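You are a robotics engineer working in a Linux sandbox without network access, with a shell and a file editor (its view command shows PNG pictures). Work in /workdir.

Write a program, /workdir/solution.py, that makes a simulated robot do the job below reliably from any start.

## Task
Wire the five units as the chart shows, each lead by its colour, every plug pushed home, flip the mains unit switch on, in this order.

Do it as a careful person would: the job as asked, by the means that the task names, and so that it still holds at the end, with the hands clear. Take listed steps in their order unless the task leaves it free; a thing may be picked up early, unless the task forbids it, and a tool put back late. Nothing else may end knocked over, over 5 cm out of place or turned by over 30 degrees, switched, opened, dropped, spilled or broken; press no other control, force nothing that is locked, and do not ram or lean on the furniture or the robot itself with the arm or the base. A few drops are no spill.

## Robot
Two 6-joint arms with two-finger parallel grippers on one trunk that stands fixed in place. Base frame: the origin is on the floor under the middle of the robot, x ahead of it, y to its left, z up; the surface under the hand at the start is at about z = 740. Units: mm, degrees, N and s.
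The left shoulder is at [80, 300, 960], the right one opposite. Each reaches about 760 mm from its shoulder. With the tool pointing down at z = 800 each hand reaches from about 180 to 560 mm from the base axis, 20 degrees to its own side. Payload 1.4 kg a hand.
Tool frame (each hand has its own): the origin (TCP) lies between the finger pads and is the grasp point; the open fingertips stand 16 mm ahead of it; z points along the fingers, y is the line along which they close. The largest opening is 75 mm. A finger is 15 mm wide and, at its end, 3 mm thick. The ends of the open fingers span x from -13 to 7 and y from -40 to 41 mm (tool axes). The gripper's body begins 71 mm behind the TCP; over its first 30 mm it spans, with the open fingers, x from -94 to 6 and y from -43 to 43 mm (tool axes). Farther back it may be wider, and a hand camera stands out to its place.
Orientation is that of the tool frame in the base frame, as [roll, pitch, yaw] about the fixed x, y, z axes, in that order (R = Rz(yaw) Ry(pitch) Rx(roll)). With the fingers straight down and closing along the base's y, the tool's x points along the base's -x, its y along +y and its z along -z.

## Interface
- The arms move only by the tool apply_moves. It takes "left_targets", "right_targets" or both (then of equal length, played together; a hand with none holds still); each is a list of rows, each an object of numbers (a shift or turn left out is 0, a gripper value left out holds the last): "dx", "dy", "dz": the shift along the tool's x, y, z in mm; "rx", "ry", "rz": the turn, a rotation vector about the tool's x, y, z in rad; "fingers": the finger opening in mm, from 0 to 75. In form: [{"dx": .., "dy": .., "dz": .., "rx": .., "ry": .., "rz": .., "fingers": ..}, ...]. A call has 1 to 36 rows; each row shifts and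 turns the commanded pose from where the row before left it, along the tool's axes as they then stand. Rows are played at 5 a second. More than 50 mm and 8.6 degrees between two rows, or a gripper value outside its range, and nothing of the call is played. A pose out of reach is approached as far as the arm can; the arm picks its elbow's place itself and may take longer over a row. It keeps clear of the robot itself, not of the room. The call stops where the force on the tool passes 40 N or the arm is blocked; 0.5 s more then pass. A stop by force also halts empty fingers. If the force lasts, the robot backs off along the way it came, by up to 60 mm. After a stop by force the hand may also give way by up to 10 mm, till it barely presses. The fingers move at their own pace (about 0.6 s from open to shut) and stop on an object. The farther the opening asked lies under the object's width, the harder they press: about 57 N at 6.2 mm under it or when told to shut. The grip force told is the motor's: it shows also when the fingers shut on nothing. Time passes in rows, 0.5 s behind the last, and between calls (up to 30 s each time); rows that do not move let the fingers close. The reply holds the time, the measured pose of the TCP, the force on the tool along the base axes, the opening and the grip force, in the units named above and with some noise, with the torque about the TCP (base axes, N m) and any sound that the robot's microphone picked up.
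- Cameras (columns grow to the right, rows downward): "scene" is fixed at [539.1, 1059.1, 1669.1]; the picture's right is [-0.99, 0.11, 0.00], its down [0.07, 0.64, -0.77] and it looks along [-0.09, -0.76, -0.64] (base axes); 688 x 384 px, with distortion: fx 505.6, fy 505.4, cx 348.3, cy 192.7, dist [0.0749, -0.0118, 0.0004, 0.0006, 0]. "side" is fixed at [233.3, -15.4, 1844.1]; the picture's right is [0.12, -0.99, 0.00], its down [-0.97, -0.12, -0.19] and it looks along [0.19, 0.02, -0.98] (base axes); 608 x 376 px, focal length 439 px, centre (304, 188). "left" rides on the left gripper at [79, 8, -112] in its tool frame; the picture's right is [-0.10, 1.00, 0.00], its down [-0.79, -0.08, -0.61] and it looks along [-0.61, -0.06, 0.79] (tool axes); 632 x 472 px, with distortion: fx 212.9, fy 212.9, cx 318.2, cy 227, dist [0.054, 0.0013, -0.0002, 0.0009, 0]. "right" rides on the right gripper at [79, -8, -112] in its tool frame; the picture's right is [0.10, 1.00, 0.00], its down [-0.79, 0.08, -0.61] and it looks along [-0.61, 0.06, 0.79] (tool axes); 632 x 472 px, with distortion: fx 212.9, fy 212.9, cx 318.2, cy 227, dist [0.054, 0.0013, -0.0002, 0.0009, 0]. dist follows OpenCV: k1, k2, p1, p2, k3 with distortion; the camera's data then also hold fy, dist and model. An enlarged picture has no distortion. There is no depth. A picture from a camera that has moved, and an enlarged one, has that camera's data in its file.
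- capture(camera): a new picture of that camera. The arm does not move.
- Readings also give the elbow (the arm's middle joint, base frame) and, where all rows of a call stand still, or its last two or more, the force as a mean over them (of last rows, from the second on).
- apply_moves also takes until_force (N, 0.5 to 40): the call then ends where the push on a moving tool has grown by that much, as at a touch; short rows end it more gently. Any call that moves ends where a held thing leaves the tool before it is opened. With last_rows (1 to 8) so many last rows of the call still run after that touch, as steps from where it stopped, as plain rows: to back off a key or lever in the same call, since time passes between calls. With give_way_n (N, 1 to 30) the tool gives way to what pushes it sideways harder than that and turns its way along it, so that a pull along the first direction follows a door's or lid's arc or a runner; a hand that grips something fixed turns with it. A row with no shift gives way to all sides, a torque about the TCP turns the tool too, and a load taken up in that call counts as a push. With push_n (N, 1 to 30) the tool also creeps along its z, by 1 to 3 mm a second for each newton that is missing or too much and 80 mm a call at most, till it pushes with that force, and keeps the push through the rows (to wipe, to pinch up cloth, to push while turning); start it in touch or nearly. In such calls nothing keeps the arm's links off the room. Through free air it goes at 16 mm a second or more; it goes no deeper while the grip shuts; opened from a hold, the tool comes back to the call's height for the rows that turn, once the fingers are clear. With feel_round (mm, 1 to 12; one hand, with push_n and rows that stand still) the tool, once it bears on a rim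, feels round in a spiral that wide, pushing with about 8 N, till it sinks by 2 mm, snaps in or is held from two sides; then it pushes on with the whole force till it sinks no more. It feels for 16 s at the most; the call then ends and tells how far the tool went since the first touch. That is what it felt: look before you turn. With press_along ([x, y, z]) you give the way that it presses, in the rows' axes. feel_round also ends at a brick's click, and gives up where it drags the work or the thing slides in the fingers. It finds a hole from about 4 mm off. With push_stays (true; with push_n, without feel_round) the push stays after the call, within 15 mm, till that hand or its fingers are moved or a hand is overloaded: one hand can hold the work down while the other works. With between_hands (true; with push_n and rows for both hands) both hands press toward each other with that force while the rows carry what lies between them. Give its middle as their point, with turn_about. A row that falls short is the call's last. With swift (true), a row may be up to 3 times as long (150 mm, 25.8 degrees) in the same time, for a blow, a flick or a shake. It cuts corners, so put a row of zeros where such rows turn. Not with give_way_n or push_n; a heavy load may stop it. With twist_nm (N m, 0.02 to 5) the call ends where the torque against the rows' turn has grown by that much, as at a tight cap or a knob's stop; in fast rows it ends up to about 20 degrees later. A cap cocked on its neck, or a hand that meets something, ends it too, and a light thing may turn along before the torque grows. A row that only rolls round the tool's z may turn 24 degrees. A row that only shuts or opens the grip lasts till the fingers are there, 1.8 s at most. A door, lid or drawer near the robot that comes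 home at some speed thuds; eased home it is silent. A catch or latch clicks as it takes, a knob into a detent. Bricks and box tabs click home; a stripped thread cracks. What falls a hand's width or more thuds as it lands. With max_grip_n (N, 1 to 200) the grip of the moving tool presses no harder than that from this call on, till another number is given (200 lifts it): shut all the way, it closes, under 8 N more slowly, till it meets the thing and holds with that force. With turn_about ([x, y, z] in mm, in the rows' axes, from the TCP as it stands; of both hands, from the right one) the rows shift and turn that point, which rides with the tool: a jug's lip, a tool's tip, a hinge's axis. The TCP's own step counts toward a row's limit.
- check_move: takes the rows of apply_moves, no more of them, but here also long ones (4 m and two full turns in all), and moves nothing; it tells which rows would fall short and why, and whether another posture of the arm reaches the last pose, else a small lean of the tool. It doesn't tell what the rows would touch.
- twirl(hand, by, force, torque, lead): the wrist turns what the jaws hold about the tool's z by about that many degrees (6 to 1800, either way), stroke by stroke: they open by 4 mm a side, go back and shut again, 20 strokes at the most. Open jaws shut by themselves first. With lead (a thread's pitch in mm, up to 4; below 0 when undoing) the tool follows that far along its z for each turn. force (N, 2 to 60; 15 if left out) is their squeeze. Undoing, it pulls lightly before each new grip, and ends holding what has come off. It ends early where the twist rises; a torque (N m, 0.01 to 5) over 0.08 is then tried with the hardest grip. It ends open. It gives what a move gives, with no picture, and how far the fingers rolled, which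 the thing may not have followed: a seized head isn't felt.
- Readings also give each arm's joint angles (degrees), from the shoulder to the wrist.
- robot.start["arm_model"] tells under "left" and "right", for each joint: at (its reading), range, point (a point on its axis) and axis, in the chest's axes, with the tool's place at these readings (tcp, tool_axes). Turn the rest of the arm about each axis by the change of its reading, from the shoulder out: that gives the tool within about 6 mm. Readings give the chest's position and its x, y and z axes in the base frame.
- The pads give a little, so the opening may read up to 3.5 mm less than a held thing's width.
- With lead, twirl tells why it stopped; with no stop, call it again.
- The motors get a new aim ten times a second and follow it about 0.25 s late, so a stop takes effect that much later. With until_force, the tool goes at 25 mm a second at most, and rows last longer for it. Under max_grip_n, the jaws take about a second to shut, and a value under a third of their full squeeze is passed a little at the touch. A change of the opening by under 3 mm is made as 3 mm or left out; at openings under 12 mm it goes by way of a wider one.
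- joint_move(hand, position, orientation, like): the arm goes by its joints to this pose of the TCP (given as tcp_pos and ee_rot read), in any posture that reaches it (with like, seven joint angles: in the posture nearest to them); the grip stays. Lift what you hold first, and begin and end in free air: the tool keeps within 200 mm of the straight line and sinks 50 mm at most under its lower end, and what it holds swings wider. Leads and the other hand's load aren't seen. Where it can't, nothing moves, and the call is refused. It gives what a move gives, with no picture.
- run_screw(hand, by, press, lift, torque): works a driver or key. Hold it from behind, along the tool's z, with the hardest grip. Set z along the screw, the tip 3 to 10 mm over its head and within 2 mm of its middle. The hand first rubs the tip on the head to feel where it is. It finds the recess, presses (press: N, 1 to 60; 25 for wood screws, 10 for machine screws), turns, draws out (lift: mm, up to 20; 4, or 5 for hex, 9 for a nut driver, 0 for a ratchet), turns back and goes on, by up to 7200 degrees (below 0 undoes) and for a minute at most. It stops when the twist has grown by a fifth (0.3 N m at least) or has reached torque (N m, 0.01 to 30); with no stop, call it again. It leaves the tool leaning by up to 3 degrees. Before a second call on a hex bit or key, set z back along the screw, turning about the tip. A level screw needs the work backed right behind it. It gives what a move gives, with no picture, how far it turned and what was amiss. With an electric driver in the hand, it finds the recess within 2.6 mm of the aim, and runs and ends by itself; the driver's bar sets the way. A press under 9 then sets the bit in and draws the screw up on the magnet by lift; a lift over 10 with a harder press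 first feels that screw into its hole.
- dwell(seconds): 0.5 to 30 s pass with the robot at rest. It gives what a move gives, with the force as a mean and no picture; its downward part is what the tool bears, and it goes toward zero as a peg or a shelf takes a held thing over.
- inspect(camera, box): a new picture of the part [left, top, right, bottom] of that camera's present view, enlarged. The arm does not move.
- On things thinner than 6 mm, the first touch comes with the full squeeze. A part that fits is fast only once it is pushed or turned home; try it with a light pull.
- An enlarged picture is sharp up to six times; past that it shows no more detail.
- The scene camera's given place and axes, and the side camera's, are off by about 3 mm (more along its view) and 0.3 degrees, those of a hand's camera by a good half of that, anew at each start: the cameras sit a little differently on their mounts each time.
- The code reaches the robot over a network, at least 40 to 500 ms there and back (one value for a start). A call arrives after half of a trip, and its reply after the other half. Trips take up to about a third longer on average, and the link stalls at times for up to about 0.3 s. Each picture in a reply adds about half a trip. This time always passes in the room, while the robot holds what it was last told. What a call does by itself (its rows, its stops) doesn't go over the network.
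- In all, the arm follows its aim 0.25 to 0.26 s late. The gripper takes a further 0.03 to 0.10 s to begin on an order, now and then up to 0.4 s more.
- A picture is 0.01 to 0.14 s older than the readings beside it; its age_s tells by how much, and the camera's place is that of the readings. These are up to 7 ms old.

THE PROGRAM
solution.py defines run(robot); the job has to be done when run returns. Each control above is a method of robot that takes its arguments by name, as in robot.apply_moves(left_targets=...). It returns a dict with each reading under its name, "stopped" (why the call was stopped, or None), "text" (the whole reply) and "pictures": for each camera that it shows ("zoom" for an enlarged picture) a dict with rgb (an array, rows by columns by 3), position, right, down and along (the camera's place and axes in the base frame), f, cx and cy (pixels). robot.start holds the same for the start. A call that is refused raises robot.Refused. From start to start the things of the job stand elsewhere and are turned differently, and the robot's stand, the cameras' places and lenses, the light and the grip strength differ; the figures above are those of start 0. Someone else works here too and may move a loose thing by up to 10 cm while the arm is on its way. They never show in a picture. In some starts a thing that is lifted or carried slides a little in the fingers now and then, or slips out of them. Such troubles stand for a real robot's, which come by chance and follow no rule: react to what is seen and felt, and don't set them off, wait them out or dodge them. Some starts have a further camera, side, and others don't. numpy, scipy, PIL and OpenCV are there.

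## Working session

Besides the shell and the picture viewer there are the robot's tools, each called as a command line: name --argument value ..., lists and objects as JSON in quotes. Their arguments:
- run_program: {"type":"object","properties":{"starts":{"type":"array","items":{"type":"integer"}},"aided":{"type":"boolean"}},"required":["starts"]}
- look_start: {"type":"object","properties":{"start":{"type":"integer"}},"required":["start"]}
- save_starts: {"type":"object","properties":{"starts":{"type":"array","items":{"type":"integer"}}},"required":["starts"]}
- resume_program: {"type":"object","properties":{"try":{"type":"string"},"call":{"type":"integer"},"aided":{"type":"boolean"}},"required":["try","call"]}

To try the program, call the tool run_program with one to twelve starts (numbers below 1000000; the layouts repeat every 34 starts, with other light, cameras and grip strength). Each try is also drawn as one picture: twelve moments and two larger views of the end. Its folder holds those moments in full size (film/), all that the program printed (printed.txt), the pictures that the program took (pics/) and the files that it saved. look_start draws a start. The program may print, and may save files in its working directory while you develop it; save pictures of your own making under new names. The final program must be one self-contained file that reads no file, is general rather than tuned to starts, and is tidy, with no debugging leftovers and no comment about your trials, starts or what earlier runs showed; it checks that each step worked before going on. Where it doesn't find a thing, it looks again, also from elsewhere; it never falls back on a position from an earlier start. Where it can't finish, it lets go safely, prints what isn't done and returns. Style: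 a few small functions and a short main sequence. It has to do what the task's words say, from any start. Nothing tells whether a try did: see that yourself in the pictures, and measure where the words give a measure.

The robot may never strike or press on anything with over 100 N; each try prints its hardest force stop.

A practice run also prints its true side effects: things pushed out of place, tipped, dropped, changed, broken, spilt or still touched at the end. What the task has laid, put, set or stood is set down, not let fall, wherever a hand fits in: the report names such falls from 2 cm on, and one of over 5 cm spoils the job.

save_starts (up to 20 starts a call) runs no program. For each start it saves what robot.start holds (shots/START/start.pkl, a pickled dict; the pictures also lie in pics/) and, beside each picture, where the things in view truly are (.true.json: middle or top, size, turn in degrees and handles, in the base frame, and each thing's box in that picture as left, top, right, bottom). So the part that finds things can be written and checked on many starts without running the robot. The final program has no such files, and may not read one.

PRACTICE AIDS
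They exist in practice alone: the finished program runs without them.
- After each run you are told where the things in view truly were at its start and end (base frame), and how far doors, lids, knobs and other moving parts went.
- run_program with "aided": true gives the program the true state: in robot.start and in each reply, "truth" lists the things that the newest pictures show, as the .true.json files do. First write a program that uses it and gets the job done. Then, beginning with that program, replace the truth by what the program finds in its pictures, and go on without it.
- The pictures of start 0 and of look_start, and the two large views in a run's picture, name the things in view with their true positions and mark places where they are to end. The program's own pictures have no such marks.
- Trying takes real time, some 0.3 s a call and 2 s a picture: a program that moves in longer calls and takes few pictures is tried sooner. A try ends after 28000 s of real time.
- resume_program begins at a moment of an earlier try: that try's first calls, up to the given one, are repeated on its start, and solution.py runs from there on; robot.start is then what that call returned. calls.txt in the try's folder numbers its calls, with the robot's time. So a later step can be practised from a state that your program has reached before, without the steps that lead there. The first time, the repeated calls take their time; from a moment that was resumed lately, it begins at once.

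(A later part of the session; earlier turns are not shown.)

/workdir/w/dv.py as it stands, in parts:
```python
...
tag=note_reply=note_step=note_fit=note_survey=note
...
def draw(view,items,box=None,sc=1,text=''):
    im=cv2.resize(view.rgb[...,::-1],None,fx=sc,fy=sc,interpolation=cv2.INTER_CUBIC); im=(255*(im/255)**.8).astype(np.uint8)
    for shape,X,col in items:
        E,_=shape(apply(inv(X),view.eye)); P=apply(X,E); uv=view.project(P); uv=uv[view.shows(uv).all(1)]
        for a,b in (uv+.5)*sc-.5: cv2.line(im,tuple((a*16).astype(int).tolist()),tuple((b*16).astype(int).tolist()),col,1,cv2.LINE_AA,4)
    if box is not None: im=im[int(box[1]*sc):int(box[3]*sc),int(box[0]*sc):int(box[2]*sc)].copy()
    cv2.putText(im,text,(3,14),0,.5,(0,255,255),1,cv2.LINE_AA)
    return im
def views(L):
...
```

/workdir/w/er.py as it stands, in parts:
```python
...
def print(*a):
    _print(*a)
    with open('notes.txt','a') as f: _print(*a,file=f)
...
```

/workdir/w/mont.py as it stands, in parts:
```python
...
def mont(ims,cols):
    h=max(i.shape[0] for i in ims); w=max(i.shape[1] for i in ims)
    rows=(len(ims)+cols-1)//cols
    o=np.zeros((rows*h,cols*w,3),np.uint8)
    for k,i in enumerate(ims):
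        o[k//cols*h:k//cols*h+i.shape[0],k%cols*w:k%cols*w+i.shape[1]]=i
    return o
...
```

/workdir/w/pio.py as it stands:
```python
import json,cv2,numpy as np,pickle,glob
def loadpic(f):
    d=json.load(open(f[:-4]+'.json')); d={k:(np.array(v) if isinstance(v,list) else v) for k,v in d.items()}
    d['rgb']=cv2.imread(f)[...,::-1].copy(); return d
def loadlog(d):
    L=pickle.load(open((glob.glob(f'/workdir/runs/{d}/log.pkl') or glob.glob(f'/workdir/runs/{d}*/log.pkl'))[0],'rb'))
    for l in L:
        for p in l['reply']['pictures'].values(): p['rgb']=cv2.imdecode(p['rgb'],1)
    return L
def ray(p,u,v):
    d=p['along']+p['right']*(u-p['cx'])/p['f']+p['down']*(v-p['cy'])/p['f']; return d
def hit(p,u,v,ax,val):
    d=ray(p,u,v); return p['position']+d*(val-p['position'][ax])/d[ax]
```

run_program --starts '[11,26,29,30,31,32,33,60]' --aided true

```text
start 11: the program ran to its end; ended at 905 s after 539 calls; force stops 0; side effects: none; picture: runs/026_start11/film.png
truly, at the start (base frame, mm): yellow lead middle [389.0, 161.0, 749.0]; yellow plug middle [338.0, 264.0, 747.0], turned -153.0 degrees; yellow plug middle [430.0, 55.0, 747.0], turned 21.0 degrees; green lead middle [467.0, -180.0, 744.0]; green plug middle [484.0, -51.0, 747.0], turned -8.0 degrees; green plug middle [450.0, -310.0, 747.0], turned 172.0 degrees; white lead middle [407.0, 232.0, 743.0]; white plug middle [440.0, 362.0, 747.0], turned -13.0 degrees; white plug middle [378.0, 101.0, 747.0], turned 171.0 degrees; red lead middle [278.0, -67.0, 743.0]; red plug middle [298.0, 66.0, 747.0], turned -9.0 degrees; red plug middle [258.0, -200.0, 747.0], turned 171.0 degrees; blue lead middle [322.0, 3.0, 743.0]; blue plug middle [312.0, 181.0, 747.0], turned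 3.0 degrees; blue plug middle [332.0, -175.0, 747.0], turned -177.0 degrees; mains unit switch middle [573.0, 49.0, 828.0], slid to 0.0 (shut 0.0, open 18.0)
truly, at the end (base frame, mm): yellow lead middle [453.0, 282.0, 772.0]; yellow plug middle [517.0, 320.0, 780.0], turned 91.0 degrees; yellow plug middle [517.0, 234.0, 780.0], turned 90.0 degrees; green lead middle [453.0, -193.0, 774.0]; green plug middle [525.0, -154.0, 780.0], turned -90.0 degrees; green plug middle [525.0, -255.0, 780.0], turned -90.0 degrees; white lead middle [446.0, 121.0, 768.0]; white plug middle [514.0, 190.0, 780.0], turned -90.0 degrees; white plug middle [515.0, 64.0, 779.0], turned -90.0 degrees; red lead middle [449.0, -36.0, 773.0]; red plug middle [515.0, 16.0, 780.0], turned -90.0 degrees; red plug middle [515.0, -110.0, 780.0], turned -90.0 degrees; blue lead middle [437.0, 31.0, 767.0]; blue plug middle [516.0, 146.0, 780.0], turned -90.0 degrees; blue plug middle [516.0, -66.0, 780.0], turned -91.0 degrees; mains unit switch middle [573.0, 31.0, 828.0], slid to 18.0 (shut 0.0, open 18.0)
truly, parts that move: mains unit switch slides from 0 (shut) to 18 (open) mm: 0 at the start, 0 to 18 on the way, 18 at the end
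white lead: the fingers hold another plug
All plugs are home and the switch is on.
real 1060

start 26: the program ran to its end; ended at 1008 s after 539 calls; force stops 2, the hardest at 52 N; side effects: none; picture: runs/026_start26/film.png
truly, at the start (base frame, mm): yellow lead middle [458.0, 209.0, 744.0]; yellow plug middle [448.0, 322.0, 747.0], turned 5.0 degrees; yellow plug middle [469.0, 96.0, 747.0], turned -175.0 degrees; green lead middle [482.0, -225.0, 744.0]; green plug middle [481.0, -95.0, 747.0], turned 0.0 degrees; green plug middle [483.0, -356.0, 747.0], turned 179.0 degrees; white lead middle [379.0, 167.0, 743.0]; white plug middle [332.0, 293.0, 747.0], turned 21.0 degrees; white plug middle [427.0, 41.0, 747.0], turned -159.0 degrees; red lead middle [476.0, -138.0, 744.0]; red plug middle [470.0, -4.0, 747.0], turned 3.0 degrees; red plug middle [480.0, -272.0, 747.0], turned -180.0 degrees; blue lead middle [294.0, 2.0, 743.0]; blue plug middle [272.0, 178.0, 747.0], turned 7.0 degrees; blue plug middle [315.0, -175.0, 747.0], turned -173.0 degrees; mains unit switch middle [573.0, 49.0, 828.0], slid to 0.0 (shut 0.0, open 18.0)
truly, at the end (base frame, mm): yellow lead middle [455.0, 267.0, 774.0]; yellow plug middle [516.0, 320.0, 780.0], turned -91.0 degrees; yellow plug middle [516.0, 234.0, 780.0], turned -90.0 degrees; green lead middle [467.0, -219.0, 769.0]; green plug middle [525.0, -154.0, 780.0], turned 88.0 degrees; green plug middle [525.0, -255.0, 780.0], turned -90.0 degrees; white lead middle [448.0, 118.0, 768.0]; white plug middle [514.0, 190.0, 779.0], turned -92.0 degrees; white plug middle [514.0, 64.0, 780.0], turned -90.0 degrees; red lead middle [447.0, -45.0, 765.0]; red plug middle [514.0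, 16.0, 779.0], turned -90.0 degrees; red plug middle [514.0, -110.0, 779.0], turned -89.0 degrees; blue lead middle [439.0, 30.0, 769.0]; blue plug middle [516.0, 146.0, 780.0], turned -90.0 degrees; blue plug middle [516.0, -66.0, 780.0], turned -91.0 degrees; mains unit switch middle [573.0, 31.0, 828.0], slid to 18.0 (shut 0.0, open 18.0)
truly, parts that move: mains unit switch slides from 0 (shut) to 18 (open) mm: 0 at the start, 0 to 18 on the way, 18 at the end
All plugs are home and the switch is on.
real 1171

start 29: the program ran to its end; ended at 1159 s after 690 calls; force stops 0; side effects: none; picture: runs/026_start29/film.png
truly, at the start (base frame, mm): yellow lead middle [453.0, 225.0, 744.0]; yellow plug middle [478.0, 336.0, 747.0], turned -13.0 degrees; yellow plug middle [429.0, 114.0, 747.0], turned 167.0 degrees; green lead middle [442.0, -117.0, 744.0]; green plug middle [435.0, 14.0, 747.0], turned 3.0 degrees; green plug middle [449.0, -247.0, 747.0], turned -177.0 degrees; white lead middle [391.0, 215.0, 743.0]; white plug middle [390.0, 350.0, 747.0], turned 1.0 degrees; white plug middle [392.0, 81.0, 747.0], turned -179.0 degrees; red lead middle [384.0, -219.0, 743.0]; red plug middle [371.0, -85.0, 747.0], turned 6.0 degrees; red plug middle [397.0, -353.0, 747.0], turned -174.0 degrees; blue lead middle [306.0, 74.0, 743.0]; blue plug middle [341.0, 248.0, 747.0], turned -11.0 degrees; blue plug middle [271.0, -101.0, 747.0], turned 169.0 degrees; mains unit switch middle [573.0, 49.0, 828.0], slid to 0.0 (shut 0.0, open 18.0)
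truly, at the end (base frame, mm): yellow lead middle [454.0, 272.0, 770.0]; yellow plug middle [517.0, 320.0, 780.0], turned -90.0 degrees; yellow plug middle [517.0, 234.0, 780.0], turned -90.0 degrees; green lead middle [451.0, -198.0, 772.0]; green plug middle [525.0, -154.0, 780.0], turned -90.0 degrees; green plug middle [525.0, -255.0, 780.0], turned -90.0 degrees; white lead middle [455.0, 112.0, 784.0]; white plug middle [514.0, 190.0, 781.0], turned -90.0 degrees; white plug middle [513.0, 64.0, 780.0], turned 99.0 degrees; red lead middle [446.0, -41.0, 768.0]; red plug middle [515.0, 16.0, 780.0], turned -90.0 degrees; red plug middle [515.0, -110.0, 780.0], turned -90.0 degrees; blue lead middle [454.0, 25.0, 777.0]; blue plug middle [516.0, 146.0, 780.0], turned -89.0 degrees; blue plug middle [516.0, -66.0, 780.0], turned -90.0 degrees; mains unit switch middle [573.0, 31.0, 828.0], slid to 18.0 (shut 0.0, open 18.0)
truly, parts that move: mains unit switch slides from 0 (shut) to 18 (open) mm: 0 at the start, 0 to 18 on the way, 18 at the end
START socket: the fingers did not close on the plug
yellow lead: no plug where one was seen
yellow lead: no plug where one was seen
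All plugs are home and the switch is on.
real 1461

start 30: the program ran to its end; ended at 770 s after 444 calls; force stops 0; side effects: none; picture: runs/026_start30/film.png
truly, at the start (base frame, mm): yellow lead middle [444.0, 266.0, 744.0]; yellow plug middle [442.0, 380.0, 747.0], turned 1.0 degrees; yellow plug middle [447.0, 153.0, 747.0], turned -179.0 degrees; green lead middle [450.0, -100.0, 744.0]; green plug middle [450.0, 31.0, 747.0], turned 0.0 degrees; green plug middle [451.0, -231.0, 747.0], turned -180.0 degrees; white lead middle [401.0, 246.0, 743.0]; white plug middle [397.0, 381.0, 747.0], turned 2.0 degrees; white plug middle [405.0, 112.0, 747.0], turned -178.0 degrees; red lead middle [354.0, -96.0, 743.0]; red plug middle [394.0, 32.0, 747.0], turned -17.0 degrees; red plug middle [314.0, -225.0, 747.0], turned 163.0 degrees; blue lead middle [283.0, 34.0, 743.0]; blue plug middle [234.0, 205.0, 747.0], turned 16.0 degrees; blue plug middle [331.0, -138.0, 747.0], turned -164.0 degrees; mains unit switch middle [573.0, 49.0, 828.0], slid to 0.0 (shut 0.0, open 18.0)
truly, at the end (base frame, mm): yellow lead middle [457.0, 267.0, 772.0]; yellow plug middle [516.0, 320.0, 780.0], turned -91.0 degrees; yellow plug middle [517.0, 234.0, 780.0], turned -90.0 degrees; green lead middle [452.0, -193.0, 776.0]; green plug middle [525.0, -154.0, 780.0], turned -90.0 degrees; green plug middle [525.0, -255.0, 780.0], turned -90.0 degrees; white lead middle [449.0, 117.0, 770.0]; white plug middle [514.0, 190.0, 781.0], turned -91.0 degrees; white plug middle [515.0, 64.0, 780.0], turned -90.0 degrees; red lead middle [447.0, -39.0, 770.0]; red plug middle [515.0, 16.0, 780.0], turned -90.0 degrees; red plug middle [514.0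, -110.0, 780.0], turned -90.0 degrees; blue lead middle [437.0, 31.0, 771.0]; blue plug middle [516.0, 146.0, 781.0], turned -90.0 degrees; blue plug middle [516.0, -66.0, 780.0], turned -91.0 degrees; mains unit switch middle [573.0, 31.0, 828.0], slid to 18.0 (shut 0.0, open 18.0)
truly, parts that move: mains unit switch slides from 0 (shut) to 18 (open) mm: 0 at the start, 0 to 18 on the way, 18 at the end
All plugs are home and the switch is on.
real 892

start 31: the program ran to its end; ended at 1241 s after 620 calls; force stops 6, the hardest at 53 N; side effects: none; picture: runs/026_start31/film.png
truly, at the start (base frame, mm): yellow lead middle [386.0, 166.0, 744.0]; yellow plug middle [383.0, 280.0, 747.0], turned 1.0 degrees; yellow plug middle [389.0, 52.0, 747.0], turned -179.0 degrees; green lead middle [388.0, -227.0, 744.0]; green plug middle [386.0, -96.0, 747.0], turned 1.0 degrees; green plug middle [391.0, -358.0, 747.0], turned -179.0 degrees; white lead middle [334.0, 64.0, 743.0]; white plug middle [371.0, 194.0, 747.0], turned -16.0 degrees; white plug middle [297.0, -65.0, 747.0], turned 164.0 degrees; red lead middle [327.0, -216.0, 743.0]; red plug middle [337.0, -82.0, 747.0], turned -4.0 degrees; red plug middle [317.0, -351.0, 747.0], turned 176.0 degrees; blue lead middle [236.0, -66.0, 743.0]; blue plug middle [267.0, 109.0, 747.0], turned -10.0 degrees; blue plug middle [206.0, -242.0, 747.0], turned 170.0 degrees; mains unit switch middle [523.0, -1.0, 828.0], slid to 0.0 (shut 0.0, open 18.0)
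truly, at the end (base frame, mm): yellow lead middle [412.0, 209.0, 775.0]; yellow plug middle [467.0, 270.0, 780.0], turned -89.0 degrees; yellow plug middle [467.0, 184.0, 780.0], turned -89.0 degrees; green lead middle [404.0, -242.0, 774.0]; green plug middle [475.0, -204.0, 780.0], turned -90.0 degrees; green plug middle [475.0, -305.0, 780.0], turned -90.0 degrees; white lead middle [399.0, 68.0, 769.0]; white plug middle [465.0, 140.0, 780.0], turned -90.0 degrees; white plug middle [465.0, 14.0, 780.0], turned -90.0 degrees; red lead middle [398.0, -88.0, 768.0]; red plug middle [465.0, -34.0, 780.0], turned -90.0 degrees; red plug middle [464.0, -160.0, 779.0], turned -89.0 degrees; blue lead middle [384.0, -13.0, 769.0]; blue plug middle [466.0, 96.0, 780.0], turned -89.0 degrees; blue plug middle [466.0, -116.0, 780.0], turned -90.0 degrees; mains unit switch middle [523.0, -19.0, 828.0], slid to 18.0 (shut 0.0, open 18.0)
truly, parts that move: mains unit switch slides from 0 (shut) to 18 (open) mm: 0 at the start, 0 to 18 on the way, 18 at the end
red lead: the fingers hold another plug
All plugs are home and the switch is on.
real 1340

start 32: the program ran to its end; ended at 1014 s after 526 calls; force stops 1, the hardest at 41 N; side effects: none; picture: runs/026_start32/film.png
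truly, at the start (base frame, mm): yellow lead middle [400.0, 175.0, 744.0]; yellow plug middle [354.0, 278.0, 747.0], turned 24.0 degrees; yellow plug middle [446.0, 71.0, 747.0], turned -156.0 degrees; green lead middle [428.0, -167.0, 744.0]; green plug middle [435.0, -36.0, 747.0], turned -3.0 degrees; green plug middle [421.0, -298.0, 747.0], turned 177.0 degrees; white lead middle [375.0, 248.0, 743.0]; white plug middle [400.0, 380.0, 747.0], turned -11.0 degrees; white plug middle [350.0, 115.0, 747.0], turned 169.0 degrees; red lead middle [279.0, -55.0, 743.0]; red plug middle [253.0, 78.0, 747.0], turned 11.0 degrees; red plug middle [305.0, -187.0, 747.0], turned -169.0 degrees; blue lead middle [320.0, -46.0, 743.0]; blue plug middle [296.0, 131.0, 747.0], turned 8.0 degrees; blue plug middle [343.0, -223.0, 747.0], turned -172.0 degrees; mains unit switch middle [573.0, 49.0, 828.0], slid to 0.0 (shut 0.0, open 18.0)
truly, at the end (base frame, mm): yellow lead middle [457.0, 266.0, 774.0]; yellow plug middle [517.0, 320.0, 780.0], turned -90.0 degrees; yellow plug middle [517.0, 234.0, 780.0], turned -90.0 degrees; green lead middle [453.0, -194.0, 773.0]; green plug middle [525.0, -154.0, 780.0], turned -90.0 degrees; green plug middle [525.0, -255.0, 780.0], turned -90.0 degrees; white lead middle [446.0, 123.0, 768.0]; white plug middle [514.0, 190.0, 780.0], turned -90.0 degrees; white plug middle [515.0, 64.0, 780.0], turned -90.0 degrees; red lead middle [446.0, -40.0, 770.0]; red plug middle [514.0, 16.0, 781.0], turned -90.0 degrees; red plug middle [514.0, -110.0, 780.0], turned -90.0 degrees; blue lead middle [437.0, 31.0, 770.0]; blue plug middle [516.0, 146.0, 781.0], turned -90.0 degrees; blue plug middle [516.0, -66.0, 780.0], turned -91.0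 degrees; mains unit switch middle [573.0, 31.0, 828.0], slid to 18.0 (shut 0.0, open 18.0)
truly, parts that move: mains unit switch slides from 0 (shut) to 18 (open) mm: 0 at the start, 0 to 18 on the way, 18 at the end
All plugs are home and the switch is on.
real 1122

start 33: the program ran to its end; ended at 871 s after 476 calls; force stops 3, the hardest at 40 N; side effects: none; picture: runs/026_start33/film.png
truly, at the start (base frame, mm): yellow lead middle [470.0, 143.0, 744.0]; yellow plug middle [462.0, 256.0, 747.0], turned 4.0 degrees; yellow plug middle [479.0, 30.0, 747.0], turned -176.0 degrees; green lead middle [485.0, -291.0, 744.0]; green plug middle [460.0, -162.0, 747.0], turned 11.0 degrees; green plug middle [512.0, -419.0, 747.0], turned -167.0 degrees; white lead middle [411.0, 134.0, 743.0]; white plug middle [415.0, 269.0, 747.0], turned -2.0 degrees; white plug middle [407.0, 0.0, 747.0], turned 178.0 degrees; red lead middle [320.0, -213.0, 743.0]; red plug middle [285.0, -83.0, 747.0], turned 15.0 degrees; red plug middle [355.0, -343.0, 747.0], turned -165.0 degrees; blue lead middle [288.0, 15.0, 743.0]; blue plug middle [333.0, 187.0, 747.0], turned -15.0 degrees; blue plug middle [242.0, -158.0, 747.0], turned 165.0 degrees; mains unit switch middle [573.0, -51.0, 828.0], slid to 0.0 (shut 0.0, open 18.0)
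truly, at the end (base frame, mm): yellow lead middle [456.0, 166.0, 774.0]; yellow plug middle [517.0, 220.0, 780.0], turned -91.0 degrees; yellow plug middle [516.0, 134.0, 780.0], turned -90.0 degrees; green lead middle [452.0, -294.0, 773.0]; green plug middle [525.0, -254.0, 780.0], turned -90.0 degrees; green plug middle [525.0, -355.0, 780.0], turned -90.0 degrees; white lead middle [485.0, 25.0, 780.0]; white plug middle [514.0, 89.0, 780.0], turned -88.0 degrees; white plug middle [515.0, -36.0, 780.0], turned -90.0 degrees; red lead middle [446.0, -140.0, 769.0]; red plug middle [515.0, -84.0, 780.0], turned -90.0 degrees; red plug middle [515.0, -210.0, 780.0], turned -90.0 degrees; blue lead middle [435.0, -66.0, 768.0]; blue plug middle [516.0, 46.0, 780.0], turned -89.0 degrees; blue plug middle [516.0, -166.0, 780.0], turned -89.0 degrees; mains unit switch middle [573.0, -69.0, 828.0], slid to 18.0 (shut 0.0, open 18.0)
truly, parts that move: mains unit switch slides from 0 (shut) to 18 (open) mm: 0 at the start, 0 to 18 on the way, 18 at the end
STEP socket: the fingers hold another plug
All plugs are home and the switch is on.
real 1098

start 60: the program ran to its end; ended at 1001 s after 579 calls; force stops 2, the hardest at 52 N; side effects: none; picture: runs/026_start60/film.png
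truly, at the start (base frame, mm): yellow lead middle [458.0, 209.0, 744.0]; yellow plug middle [448.0, 322.0, 747.0], turned 5.0 degrees; yellow plug middle [469.0, 96.0, 747.0], turned -175.0 degrees; green lead middle [482.0, -225.0, 744.0]; green plug middle [481.0, -95.0, 747.0], turned 0.0 degrees; green plug middle [483.0, -356.0, 747.0], turned 179.0 degrees; white lead middle [379.0, 167.0, 743.0]; white plug middle [332.0, 293.0, 747.0], turned 21.0 degrees; white plug middle [427.0, 41.0, 747.0], turned -159.0 degrees; red lead middle [476.0, -138.0, 744.0]; red plug middle [470.0, -4.0, 747.0], turned 3.0 degrees; red plug middle [480.0, -272.0, 747.0], turned -180.0 degrees; blue lead middle [294.0, 2.0, 743.0]; blue plug middle [272.0, 178.0, 747.0], turned 7.0 degrees; blue plug middle [315.0, -175.0, 747.0], turned -173.0 degrees; mains unit switch middle [573.0, 49.0, 828.0], slid to 0.0 (shut 0.0, open 18.0)
truly, at the end (base frame, mm): yellow lead middle [461.0, 265.0, 767.0]; yellow plug middle [517.0, 320.0, 780.0], turned -90.0 degrees; yellow plug middle [517.0, 234.0, 780.0], turned -90.0 degrees; green lead middle [474.0, -206.0, 783.0]; green plug middle [525.0, -154.0, 780.0], turned -91.0 degrees; green plug middle [525.0, -255.0, 780.0], turned -90.0 degrees; white lead middle [449.0, 118.0, 770.0]; white plug middle [515.0, 190.0, 780.0], turned -91.0 degrees; white plug middle [515.0, 64.0, 780.0], turned -90.0 degrees; red lead middle [445.0, -49.0, 773.0]; red plug middle [515.0, 16.0, 780.0], turned -90.0 degrees; red plug middle [514.0, -110.0, 780.0], turned -89.0 degrees; blue lead middle [438.0, 29.0, 770.0]; blue plug middle [516.0, 146.0, 781.0], turned -88.0 degrees; blue plug middle [516.0, -66.0, 780.0], turned -91.0 degrees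; mains unit switch middle [573.0, 31.0, 828.0], slid to 18.0 (shut 0.0, open 18.0)
truly, parts that move: mains unit switch slides from 0 (shut) to 18 (open) mm: 0 at the start, 0 to 18 on the way, 18 at the end
green lead: the plug was held back on its way
All plugs are home and the switch is on.
real 1255
```

```bash
cd /workdir && cat w/sum.py; python3 w/sum.py 026_start29 026_start31 026_start33 026_start11 026_start26 026_start60 2>&1 | cut -c1-200 | head -150
```

```text
import sys,re,glob
for d in sorted(sum((glob.glob('/workdir/runs/'+a+'*') for a in sys.argv[1:]),[])):
    print('##',d[-12:]); out=''
    for l in open((glob.glob(d+'/**/notes.txt',recursive=True)+[d+'/printed.txt'])[0]):
        p=l.split()
        if not p: continue
        if not p[0].isdigit():
            if not l.startswith(' '): out+=' <'+l.strip()[:70]+'>'
            continue
        k=p[2]
        if k=='==':
            m=re.match(r'.*== (\w+) \[(.*?)\] (\S+) (\w+) (\w+) \[(.*?)\](.*)',l); print(out) if out else 0
            out='%s %s %s/%s (%s|%s) g%s%s:'%(p[0],m[1][0],m[4],m[5][0],','.join(x.rstrip('.') for x in m[2].split()),m[3],','.join('%.0f'%float(x) for x in m[6].split()),(' MOVE'+' LEAD'*('LEAD' in l)+' TUG'*('TUG' in l)) if m[7].strip() else '')
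        elif k=='hover': out+=' h'+p[3]
        elif k=='take': out+=(' COMB'+p[3] if p[3]!='0' else '')
        elif k=='width': out+=' w'+p[-1]
        elif k=='lead': out+=' L%s/%s'%(p[-2],p[-1]) if float(p[-2])>.3 or float(p[-1])<.4 else ''
        elif k=='slide': out+=' s%s:%s'%(p[3],p[4])
        elif k=='knob': out+=' '+' '.join(p[2:6])[:24] if p[3]!='grip' else ' w'+p[-1]
        elif k=='held': out+=' H'+p[3]
        elif k=='fit': out+=' f%s/%s'%(p[3][1:],p[4][1:])
        elif k=='slid': out+=' SLID'
        elif k=='feel': out+=' '+p[4]+('*' if 'snap' in l else '')
        elif k=='push': out+=' p%s:%s'%(p[3],p[4])+('*' if 'snap' in l else '')+('!' if 'blocked' in l or 'force' in l else '')
        elif k in('survey','settle','row','costs'): pass
        else: out+=' '+' '.join(p[2:5])[:40]
    print(out)
## /026_start11
 crossed {'white'}
14 g MOTOR/r (476,-62|80) g0,-40,0: h0.94 h0.95 w13.1 H0.88 SLID f.87/.93 f.74/.84 2.6 7.1 11.6 12.5 p16:13.1 p19:14.0 p22:22.1 p25:27.1 p28:32.5* HOME crossed {'white'}
55 g COIL/r (408,-324|-80) g0,-40,0: h1.0 h1.0 w13.8 H0.76 SLID f.92/.94 f.84/.93 4.1 9.2 11.6 14.3 p16:18.7 p19:20.8 p22:23.4 p25:26.2 p28:30.8* HOME crossed {'white'}
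94 y START/l (424,52|-70) g0,-40,0: h0.98 h0.98 w13.1 H0.89 f.84/.95 f.86/.93 1.3 5.0 9.7 13.0 p16:15.5* HOME crossed {'white'}
131 y KEY/l (314,312|140) g0,0,180 MOVE: h0.98 h0.98 w13.3 crossed {'white'}
153 y KEY/l (340,318|110) g0,0,0 MOVE: h0.97 h0.97 w13.9 crossed {'white'}
176 y KEY/l (386,284|30) g0,-40,0: h0.82 h0.87 w13.1 H0.85 f.78/.94 f.83/.86 2.3 3.7 5.1 7.8 p16:8.7 p19:9.4 p22:10.0 p25:10.2 p28:10.6! p28:10.3! p31:10.3! p31:10.4! p34:9.8! p34:9.4! p34:9.9! p36:7.
243 w SUPPLY/l (442,362|70) g0,-40,0: h0.88 h0.95 w13.1 H0.65 <white lead: the fingers hold another plug>
265 w SUPPLY/l (446,364|70) g0,-40,0: h0.75 h0.65 COMB24 w12.9 H0.76 SLID f.76/.89 f.8/.91 2.2 4.1 6.0 7.7 p16:10.2* HOME
302 w LOGIC/l (346,8|-100) g0,-40,0: h0.97 h0.98 w12.9 H0.83 f.81/.93 f.81/.92 2.3 4.6 7.3 11.4* HOME
338 b PULSE/l (324,-174|-90) g0,-40,0: h0.96 h0.93 w13.9 H0.91 f.91/.87 f.88/.86 4.0 7.0 9.5 13.9* HOME
373 b STEP/r (308,176|100) g0,-20,0 MOVE: h0.93 h1.0 w14.1 REFUSED
396 b STEP/l (376,136|30) g0,-40,0: h1.0 h0.98 w14.1 H0.81 f.85/.85 SLID f.87/.77 2.2 4.4 7.2 11.8* HOME
429 r LOAD/r (294,64|80) g0,-40,0: h0.94 h0.92 w13.1 H0.86 f.76/.81 f.78/.84 3.8 5.1 7.3 11.6* HOME
465 r POWER/l (290,-114|-130) g0,-20,0 MOVE: h1.0 h0.97 w13.1
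489 r POWER/r (380,-138|-50) g0,-40,0: h1.0 h0.99 w13.8 H0.8 f.84/.83 f.86/.77 3.2 4.3 5.6 10.0* HOME knob 0.9 11.3 8.8 w10.9 s6:1.1 s10:3.7 s14:16.2 s18:17.5 knob 0.9 11.3 -8.6 <All plugs are home an
## /026_start26
14 y START/l (464,96|-80) g0,-40,0: h0.96 h0.98 w13.1 H0.82 f.79/.95 f.75/.93 2.2 4.4 7.8 8.9 p16:10.0 p19:10.8 p22:11.5 p25:12.2 p28:14.0* HOME
54 y KEY/l (406,382|80) g0,-40,0: h0.95 h1.0 w14.1 H0.84 f.87/.97 f.79/.92 2.0 3.6 6.9 7.9 p16:8.3 p19:9.4 p22:10.2 p25:10.7 p28:11.4! p28:12.2! p31:13.3*! HOME
96 w LOGIC/l (424,38|-70) g0,-40,0: h0.94 h0.91 w13.0 H0.89 f.72/.91 f.76/.94 3.2 4.8 6.5 10.3* HOME
131 w SUPPLY/l (328,230|110) g0,18,0 MOVE: h1.0 h1.0 w13.1
154 w SUPPLY/l (332,216|80) g0,-20,0 MOVE: h0.93 h0.93 w13.6
176 w SUPPLY/l (432,212|20) g0,-40,0: h0.9 h0.94 COMB24 w5.0 h0.89 h0.93 COMB42 w1.8 h0.91 h0.9 w14.2 H0.86 f.86/.92 f.78/.88 1.6 2.7 3.8 4.9 p16:8.2* HOME
228 r LOAD/r (464,2|90) g0,-40,0: h0.89 h0.91 w13.2 H0.88 SLID f.9/.94 f.85/.93 4.0 6.3 8.5 12.8* HOME crossed {'green'}
264 r POWER/r (418,-188|-80) g0,-34,0: h0.97 h0.97 w13.0 H0.76 SLID f.8/.86 f.81/.89 3.5 6.1 8.2 9.5 p16:12.8* HOME
306 g COIL/r (456,-158|-140) g-31,21,-174 MOVE: h0.91 h0.87 w12.8
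330 g COIL/r (396,-104|110) g0,-40,0: h0.94 h0.95 w13.2 H0.9 f.88/.88 f.87/.87 2.0 7.1 10.1 13.2 p16:14.5 p19:16.5 p22:17.4 p25:23.0 p28:29.8* HOME
370 g MOTOR/r (448,-80|90) g0,0,0 MOVE: h0.77 h0.89 w13.8
393 g MOTOR/r (400,-122|70) g0,-40,0: h0.95 h0.91 w14.2 H0.88 f.78/.88 f.87/.85 1.8 7.4 15.2 22.8 p16:31.6* HOME
428 b PULSE/l (312,-174|-80) g0,-40,0: h0.95 h1.0 w14.1 H0.83 f.86/.85 f.84/.81 2.5 3.5 6.8 8.5 p16:9.7 p19:12.9* HOME
466 b STEP/r (278,156|110) g0,-20,0 MOVE: h0.9 h0.93 w14.3 REFUSED
489 b STEP/l (344,142|40) g0,-40,0: h0.96 h0.95 w14.1 H0.74 f.77/.84 f.79/.77 1.3 2.4 5.3 7.0 p16:10.8* HOME knob 0.85 11.0 9.0 w10.9 s6:2.0 s10:10.2 s14:17.7 s18:17.8 knob 0.85 11.1 -8.8 <All plugs a
## /026_start29
20 y KEY/l (472,340|70) g0,-40,0: h0.91 h0.97 w13.0 H0.84 f.89/.95 f.78/.92 2.1 3.6 6.9 10.0 p16:14.0* HOME
56 y START/l (388,172|-100) g0,-40,0: h0.95 h0.96 COMB24 w12.8 H0.65 SLID f.9/.91 f.83/.96 1.4 5.0 7.3 7.7 p16:7.4 p19:7.5 p22:7.4 p25:7.3 p28:4.1! p28:-7.0! MISS f.82/.9 f.75/.88 2.0 6.3 8.1 8.2 p16:
161 y START/l (502,234|0) g0,-40,0: h0.54 <yellow lead: no plug where one was seen> crossed {'white'}
182 y START/l (504,242|10) g0,-46,0: h0.43 <yellow lead: no plug where one was seen>
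197 y START/l (444,216|-20) g28,-20,-5 MOVE: h0.82 h0.94 w13.5
219 y START/l (430,218|-20) g0,-40,0: h0.94 h0.93 w13.5 H0.8 f.86/.9 f.82/.91 1.6 3.9 6.7 10.9 p16:13.4* HOME
253 g COIL/r (442,-234|-80) g0,-40,0: h0.98 h0.95 w13.2 H0.85 f.9/.95 f.96/.92 3.3 7.8 11.0 12.2 p16:12.8 p19:14.4 p22:16.3 p25:21.7 p28:30.7* HOME
293 r POWER/r (392,-350|-80) g0,-40,0: h0.97 h0.99 w13.2 H0.89 f.93/.9 f.88/.89 0.9 3.7 6.2 10.2* HOME
329 g MOTOR/r (384,-80|100) g0,-40,0: h0.94 h0.96 w13.2 H0.92 SLID f.7/.95 f.8/.91 1.2 2.9 10.6 18.7 p16:24.4 p19:30.6* HOME
366 r LOAD/r (320,46|120) g0,-40,0: h0.94 h0.99 w13.2 H0.92 f.81/.93 f.86/.95 2.9 5.5 7.5 10.0 p16:13.1* HOME
404 b STEP/l (338,254|80) g0,-40,0: h0.93 h0.99 w14.0 H0.83 f.87/.89 f.78/.89 -0.6 -0.6 -0.6 MISS f.86/.87 f.79/.86 2.9 4.5 7.1 11.8* HOME
449 b PULSE/l (272,-78|-120) g0,-40,0: h0.99 h1.0 w14.0 H0.95 f.91/.87 f.84/.77 3.9 6.4 8.5 13.3* HOME
485 w SUPPLY/l (330,360|140) g0,18,0 MOVE: h1.0 h0.98 w13.0
509 w LOGIC/l (434,140|-130) g0,0,0 MOVE: h0.94 h0.86 w13.0
532 w SUPPLY/l (268,250|100) g0,0,0 MOVE: h0.88 h0.87 w14.0
554 w LOGIC/l (452,62|-90) g0,-40,0: h0.86 h0.71 w12.8 H0.69 SLID f.69/.83 f.72/.83 2.4 4.5 6.1 8.0 p16:10.8* HOME
591 w SUPPLY/r (304,100|120) g0,-20,0 MOVE: h0.94 L0.46/1.0 h0.91 w13.2 REFUSED
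615 w SUPPLY/l (342,144|70) g0,-20,0 MOVE: h0.97 h0.94 w13.2
637 w SUPPLY/l (426,190|30) g0,-40,0: h0.86 h0.9 w13.0 H0.85 f.73/.88 f.78/.78 3.1 3.7 5.4 6.3 p16:7.3 p19:8.0 p22:9.1 p25:10.0* HOME knob 0.86 11.3 9.0 w10.5 s6:2.0 s10:8.8 s14:17.7 s18:18.1 knob 0.8
## /026_start31
14 g MOTOR/r (384,-104|90) g0,-40,0: h0.97 h0.93 w13.3 H0.89 SLID f.87/.94 f.78/.91 1.1 4.9 10.3 16.4 p16:18.0 p19:19.7 p22:20.7 p25:22.6 p28:24.8 p28:27.9 p31:30.2*! HOME
56 g COIL/r (370,-370|-70) g0,-40,0: h0.97 h0.94 w14.3 H0.83 f.84/.95 f.71/.94 3.9 8.3 11.9 14.5 p16:16.1 p19:17.7 p22:20.5 p25:30.3* HOME
94 r LOAD/r (336,-80|80) g0,-40,0: h0.96 h0.95 w13.3 H0.84 f.78/.95 f.89/.91 2.4 5.1 7.2 11.9* HOME
130 r POWER/r (292,-206|-110) g0,0,180 MOVE: h0.95 h0.96 w12.9
152 r POWER/r (338,-212|-80) g0,-20,0 MOVE: h0.97 h0.96 w13.3
174 r POWER/r (374,-204|-50) g0,-40,0: h0.99 h0.98 COMB24 w16.0 h0.96 h0.84 COMB42 w13.6 H0.51 <red lead: the fingers hold another plug>
207 r POWER/r (372,-214|-60) g0,-40,0: h0.99 h0.8 w12.9 H0.75 f.85/.9 f.79/.88 1.8 3.5 5.1 7.4 p16:9.3* HOME
242 y START/l (386,52|-90) g0,-40,0: h0.98 h0.99 w13.3 H0.87 f.84/.94 f.84/.91 1.7 4.8 9.9 13.1 p16:15.7* HOME
279 y KEY/l (356,334|90) g0,-40,0: h0.97 h0.97 w13.3 H0.87 f.9/.94 f.86/.92 1.5 3.2 7.2 9.3 p16:10.2 p19:13.8* HOME
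316 w LOGIC/l (294,-64|-110) g0,-40,0: h0.99 L0.32/0.83 h0.97 w12.9 H0.88 f.82/.91 f.8/.87 3.9 4.9 6.8 8.2 p16:12.3* HOME
353 w SUPPLY/l (362,206|80) g0,-20,0 MOVE: h0.93 h0.96 w13.3 SNAG [-17. -28.
380 w SUPPLY/l (376,192|50) g0,-40,0: h0.85 L0.6/0.99 h0.85 COMB24 w16.3 h0.92 L0.6/1.0 h0.89 COMB42 w14.6 H0.59 f.35/.91 SLID f.46/.88 18.2 20.5 20.6 20.9 p16:20.6 p19:20.8 p22:20.8 p25:20.7 p28:20.9
443 w SUPPLY/l (376,194|50) g0,-40,0: h0.9 L0.39/1.0 h0.94 COMB24 w13.3 H0.93 SNAG [-16. -23. SLID f.92/.89 f.8/.92 2.2 3.1 4.6 6.1 p16:8.8 p19:10.8* HOME
485 b STEP/r (264,106|80) g0,-20,0 MOVE: h0.99 h1.0 w13.9 REFUSED
508 b STEP/l (360,138|20) g0,-40,0: h0.98 h0.99 w13.9 H0.86 f.86/.9 f.86/.84 1.8 3.2 5.9 7.5 p16:10.3 p19:12.0* HOME
543 b PULSE/l (216,-130|-120) g-13,-40,5 MOVE: h1.0 L0.35/1.0 h1.0 COMB24 w14.3
570 b PULSE/r (392,-158|-30) g0,-40,0: h0.96 h0.94 w14.3 H0.81 f.85/.84 f.85/.77 2.3 3.6 6.2 7.8 p16:9.9 p19:12.2* HOME knob 0.89 11.4 8.8 w10.9 s6:0.6 s10:6.4 s14:16.1 s18:16.8 knob 0.9 11.1 -9.0 <Al
## /026_start33
14 y START/l (472,38|-90) g0,-40,0: h0.95 h0.98 w13.3 H0.85 f.88/.95 f.91/.92 1.8 4.8 8.2 9.8 p16:13.2* HOME
57 y KEY/l (434,292|70) g0,-40,0: h0.98 h0.97 w14.0 H0.84 SLID f.87/.94 f.71/.86 1.0 4.1 7.7 11.3 p16:14.7* HOME
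98 g MOTOR/r (454,-166|100) g0,-40,0: h0.96 h0.89 w12.9 H0.79 f.77/.93 f.81/.9 3.6 7.5 10.2 11.5 p16:12.2 p19:13.3 p22:18.5 p25:20.0 p28:29.1* HOME
138 g COIL/r (406,-418|-80) g0,-40,0: h0.92 h0.97 w13.3 H0.82 f.84/.95 f.8/.94 3.8 7.0 9.3 10.0 p16:10.3 p19:10.6 p22:11.4 p25:13.2 p28:19.5 p28:29.4* HOME
178 w SUPPLY/l (410,278|90) g0,-34,0: h0.93 h0.94 w13.3 H0.9 f.88/.92 f.84/.91 3.9 6.0 8.2 11.6* HOME
213 w LOGIC/l (366,-72|-80) g0,-40,0: h0.88 h0.94 w13.6 H0.86 f.77/.91 f.79/.92 3.9 4.9 6.7 8.1 p16:10.0 p19:12.6* HOME
251 r POWER/r (348,-340|-70) g0,-40,0: h0.99 h0.95 w13.3 H0.81 f.84/.85 f.87/.9 1.8 2.9 4.6 7.0 p16:9.3* HOME
286 r LOAD/r (290,-62|130) g0,-40,0: h0.96 h0.93 w13.3 H0.87 SLID f.89/.89 f.85/.9 3.4 5.2 7.6 10.9* HOME
323 b STEP/r (326,186|70) g0,-40,0: h0.7 L0.85/1.0 h0.98 w14.0 H0.92 SLID f.93/.87 f.89/.91 5.1 8.4 9.9 11.2 p16:13.3 p19:14.0 p22:14.5 p25:14.5 p28:14.7 p28:15.0 p31:14.4 p31:12.5! p34:11.5! p34:11.3
401 b PULSE/l (240,-152|-130) g0,-40,0 MOVE: h0.99 h0.94 COMB24 w14.0
427 b PULSE/r (380,-146|-40) g0,-40,0: h1.0 h0.98 w14.3 H0.89 f.95/.9 f.85/.85 1.2 2.0 4.9 6.8 p16:7.6 p19:11.2* HOME knob 0.91 11.4 8.7 w11.2 s6:0.4 s10:4.3 s14:17.5 s18:19.0 knob 0.88 11.1 -9.1 <All
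## /026_start60
14 y START/l (464,96|-80) g0,-40,0: h0.91 h0.99 w13.1 H0.87 f.78/.94 f.81/.88 2.9 6.0 10.5 13.3 p16:16.7* HOME
50 y KEY/l (408,378|80) g0,-40,0: h0.99 h1.0 w13.8 H0.87 f.85/.94 f.84/.94 1.2 3.2 4.9 8.7 p16:10.3 p19:11.7 p22:14.6* HOME
88 w LOGIC/l (424,36|-70) g0,-40,0: h0.9 h0.96 w13.1 H0.87 f.74/.92 f.86/.9 3.4 6.0 9.1 12.8* HOME
123 w SUPPLY/l (330,228|110) g0,18,0 MOVE: h1.0 h1.0 w13.1
146 w SUPPLY/l (332,212|80) g0,-20,0 MOVE: h0.96 h0.95 w13.6
168 w SUPPLY/l (436,210|20) g0,-40,0: h0.83 h0.96 COMB24 w8.6 h0.89 h0.96 COMB42 w9.9 h0.89 L0.38/1.0 h0.94 w14.6 H0.84 SLID f.82/.91 f.87/.9 0.8 1.6 3.0 4.0 p16:4.4 p19:4.6 p22:5.0 p25:5.0 p28:5.9 p2
249 r LOAD/r (464,0|90) g0,-40,0: h0.94 h0.94 w13.0 H0.8 SLID f.83/.93 f.76/.88 3.7 6.0 8.0 9.3 p16:10.5 p19:14.3* HOME crossed {'green'}
288 r POWER/r (420,-196|-80) g0,-34,0: h0.99 h0.98 w13.1 H0.86 f.75/.87 f.79/.86 4.0 6.8 8.5 9.8 p16:13.7* HOME
330 g COIL/r (458.36,-111.47|-70) g0,-20,0 MOVE LEAD TUG: h0.52 aside 1.7 w3.5 SNAG [-30. -6. SNAG [-48. -10. <green lead: the plug was held back on its way>
358 g COIL/r (466,-208|-100) g0,0,0 MOVE: h0.96 h0.97 COMB24 w13.8
383 g MOTOR/r (442,-34|20) g0,-40,0: h0.9 h0.96 w13.1 H0.8 f.79/.89 f.91/.91 3.4 7.6 14.3 20.1 p16:22.8 p19:24.4 p22:27.6 p25:33.1* HOME
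422 g COIL/r (440,-320|-90) g0,-40,0: h0.98 h0.98 w13.0 H0.71 f.74/.86 f.78/.89 2.2 7.9 10.9 17.1 p16:22.2 p19:29.6* HOME
459 b PULSE/l (308,-168|-80) g0,-40,0: h1.0 h0.99 w14.1 H0.85 f.89/.89 f.87/.82 -0.0 -0.2 0.2 MISS f.83/.82 f.8/.78 3.7 6.1 8.5 12.5* HOME
506 b STEP/r (278,158|110) g0,-20,0 MOVE: h0.94 h0.97 w14.2 REFUSED
529 b STEP/l (348,144|40) g0,-40,0: h0.92 h0.88 w14.2 H0.86 f.82/.89 f.82/.82 2.3 4.4 6.9 11.1* HOME knob 0.87 11.1 9.0 w10.9 s6:0.8 s10:0.6 s14:10.2 s18:16.5 s22:17.0 knob 0.85 11.8 -8.5 <All plugs a
```

```bash
cd /workdir && python3 w/sum.py 026_ 2>&1 | grep -E "^##|NO SNAP|DRAWN|seated|POP" | cut -c1-900
```

```text
## /026_start11
176 y KEY/l (386,284|30) g0,-40,0: h0.82 h0.87 w13.1 H0.85 f.78/.94 f.83/.86 2.3 3.7 5.1 7.8 p16:8.7 p19:9.4 p22:10.0 p25:10.2 p28:10.6! p28:10.3! p31:10.3! p31:10.4! p34:9.8! p34:9.4! p34:9.9! p36:7.2! NO SNAP seated KEY 0.91 regrip [ 3.1 H0.71 f.71/.84 p16:9.8 p19:10.9 p22:12.0 p25:13.4 p28:13.5! p28:14.2! p31:15.7*!
## /026_start26
## /026_start29
56 y START/l (388,172|-100) g0,-40,0: h0.95 h0.96 COMB24 w12.8 H0.65 SLID f.9/.91 f.83/.96 1.4 5.0 7.3 7.7 p16:7.4 p19:7.5 p22:7.4 p25:7.3 p28:4.1! p28:-7.0! MISS f.82/.9 f.75/.88 2.0 6.3 8.1 8.2 p16:8.1 p19:8.2 p22:8.3 p25:8.2 p28:-2.7! MISS f.82/.9 SLID f.75/.87 4.2 6.8 9.3 10.7 p16:10.7 p19:10.7 p22:10.7 p25:10.9 p28:10.9 p28:10.0! p31:8.2! p31:-0.7! p34:3.5! p34:9.2! p34:9.4! p36:9.2! NO SNAP seated START 0.61 regrip [ 5.2 <START socket: the fingers did not close on the plug> seated START 0.55
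## /026_start30
## /026_start31
380 w SUPPLY/l (376,192|50) g0,-40,0: h0.85 L0.6/0.99 h0.85 COMB24 w16.3 h0.92 L0.6/1.0 h0.89 COMB42 w14.6 H0.59 f.35/.91 SLID f.46/.88 18.2 20.5 20.6 20.9 p16:20.6 p19:20.8 p22:20.8 p25:20.7 p28:20.9 p28:20.9 p31:7.7! p31:10.4! p34:11.4! p34:14.3! p34:11.5! p36:16.1! NO SNAP seated SUPPLY 0.25
## /026_start32
224 w LOGIC/l (332,10|-110) g0,-40,0: h0.92 L0.8/1.0 h0.92 COMB24 w12.8 H0.57 f.5/.9 SLID f.68/.91 8.5 9.2 8.7 9.0 p16:9.2 p19:8.9 p22:9.0 p25:9.2 p28:9.0 p28:9.2 p31:8.8 p31:8.9 p34:8.8 p34:8.9 p34:4.4! p36:2.8! NO SNAP seated LOGIC 0.07
## /026_start33
323 b STEP/r (326,186|70) g0,-40,0: h0.7 L0.85/1.0 h0.98 w14.0 H0.92 SLID f.93/.87 f.89/.91 5.1 8.4 9.9 11.2 p16:13.3 p19:14.0 p22:14.5 p25:14.5 p28:14.7 p28:15.0 p31:14.4 p31:12.5! p34:11.5! p34:11.3! p34:10.5! p36:11.3! NO SNAP seated STEP 0.76 regrip [ 2.9 H0.69 <STEP socket: the fingers hold another plug> seated STEP 0.86 regrip [ 2.4 H0.69 SLID f.86/.84 p16:15.1*
## /026_start60
168 w SUPPLY/l (436,210|20) g0,-40,0: h0.83 h0.96 COMB24 w8.6 h0.89 h0.96 COMB42 w9.9 h0.89 L0.38/1.0 h0.94 w14.6 H0.84 SLID f.82/.91 f.87/.9 0.8 1.6 3.0 4.0 p16:4.4 p19:4.6 p22:5.0 p25:5.0 p28:5.9 p28:5.6 p31:5.8! p31:6.1! p34:6.0! p34:5.9! p34:6.1! p36:5.8! NO SNAP seated SUPPLY 0.93 regrip [ 3.5 H0.87 f.91/.88 p16:7.0 p19:9.5*
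```

```bash
cd /workdir && cat > w/hv.py <<'E'
from dv import *
# hv.py run,first,last ... : close views
ims=[]
for arg in sys.argv[1:]:
    run,a,b=arg.split(','); L=loadlog(run); a,b=int(a),int(b)
    ims+=[cv2.resize(draw(v,[],text='%s %d %s'%(run[-3:],v.i,' '.join(map(str,v.tag[:2]))[:14])),(336,251)) for v in views(L) if v.call=='inspect' and v.tag and v.tag[0]!='survey' and a<=v.i<=b]
print(len(ims)); cv2.imwrite('w/m.png',mont(ims[:20],5))
E
python3 w/hv.py 026_start29,56,78 026_start31,390,412 026_start32,224,246 026_start33,323,345
```

```text
20
```

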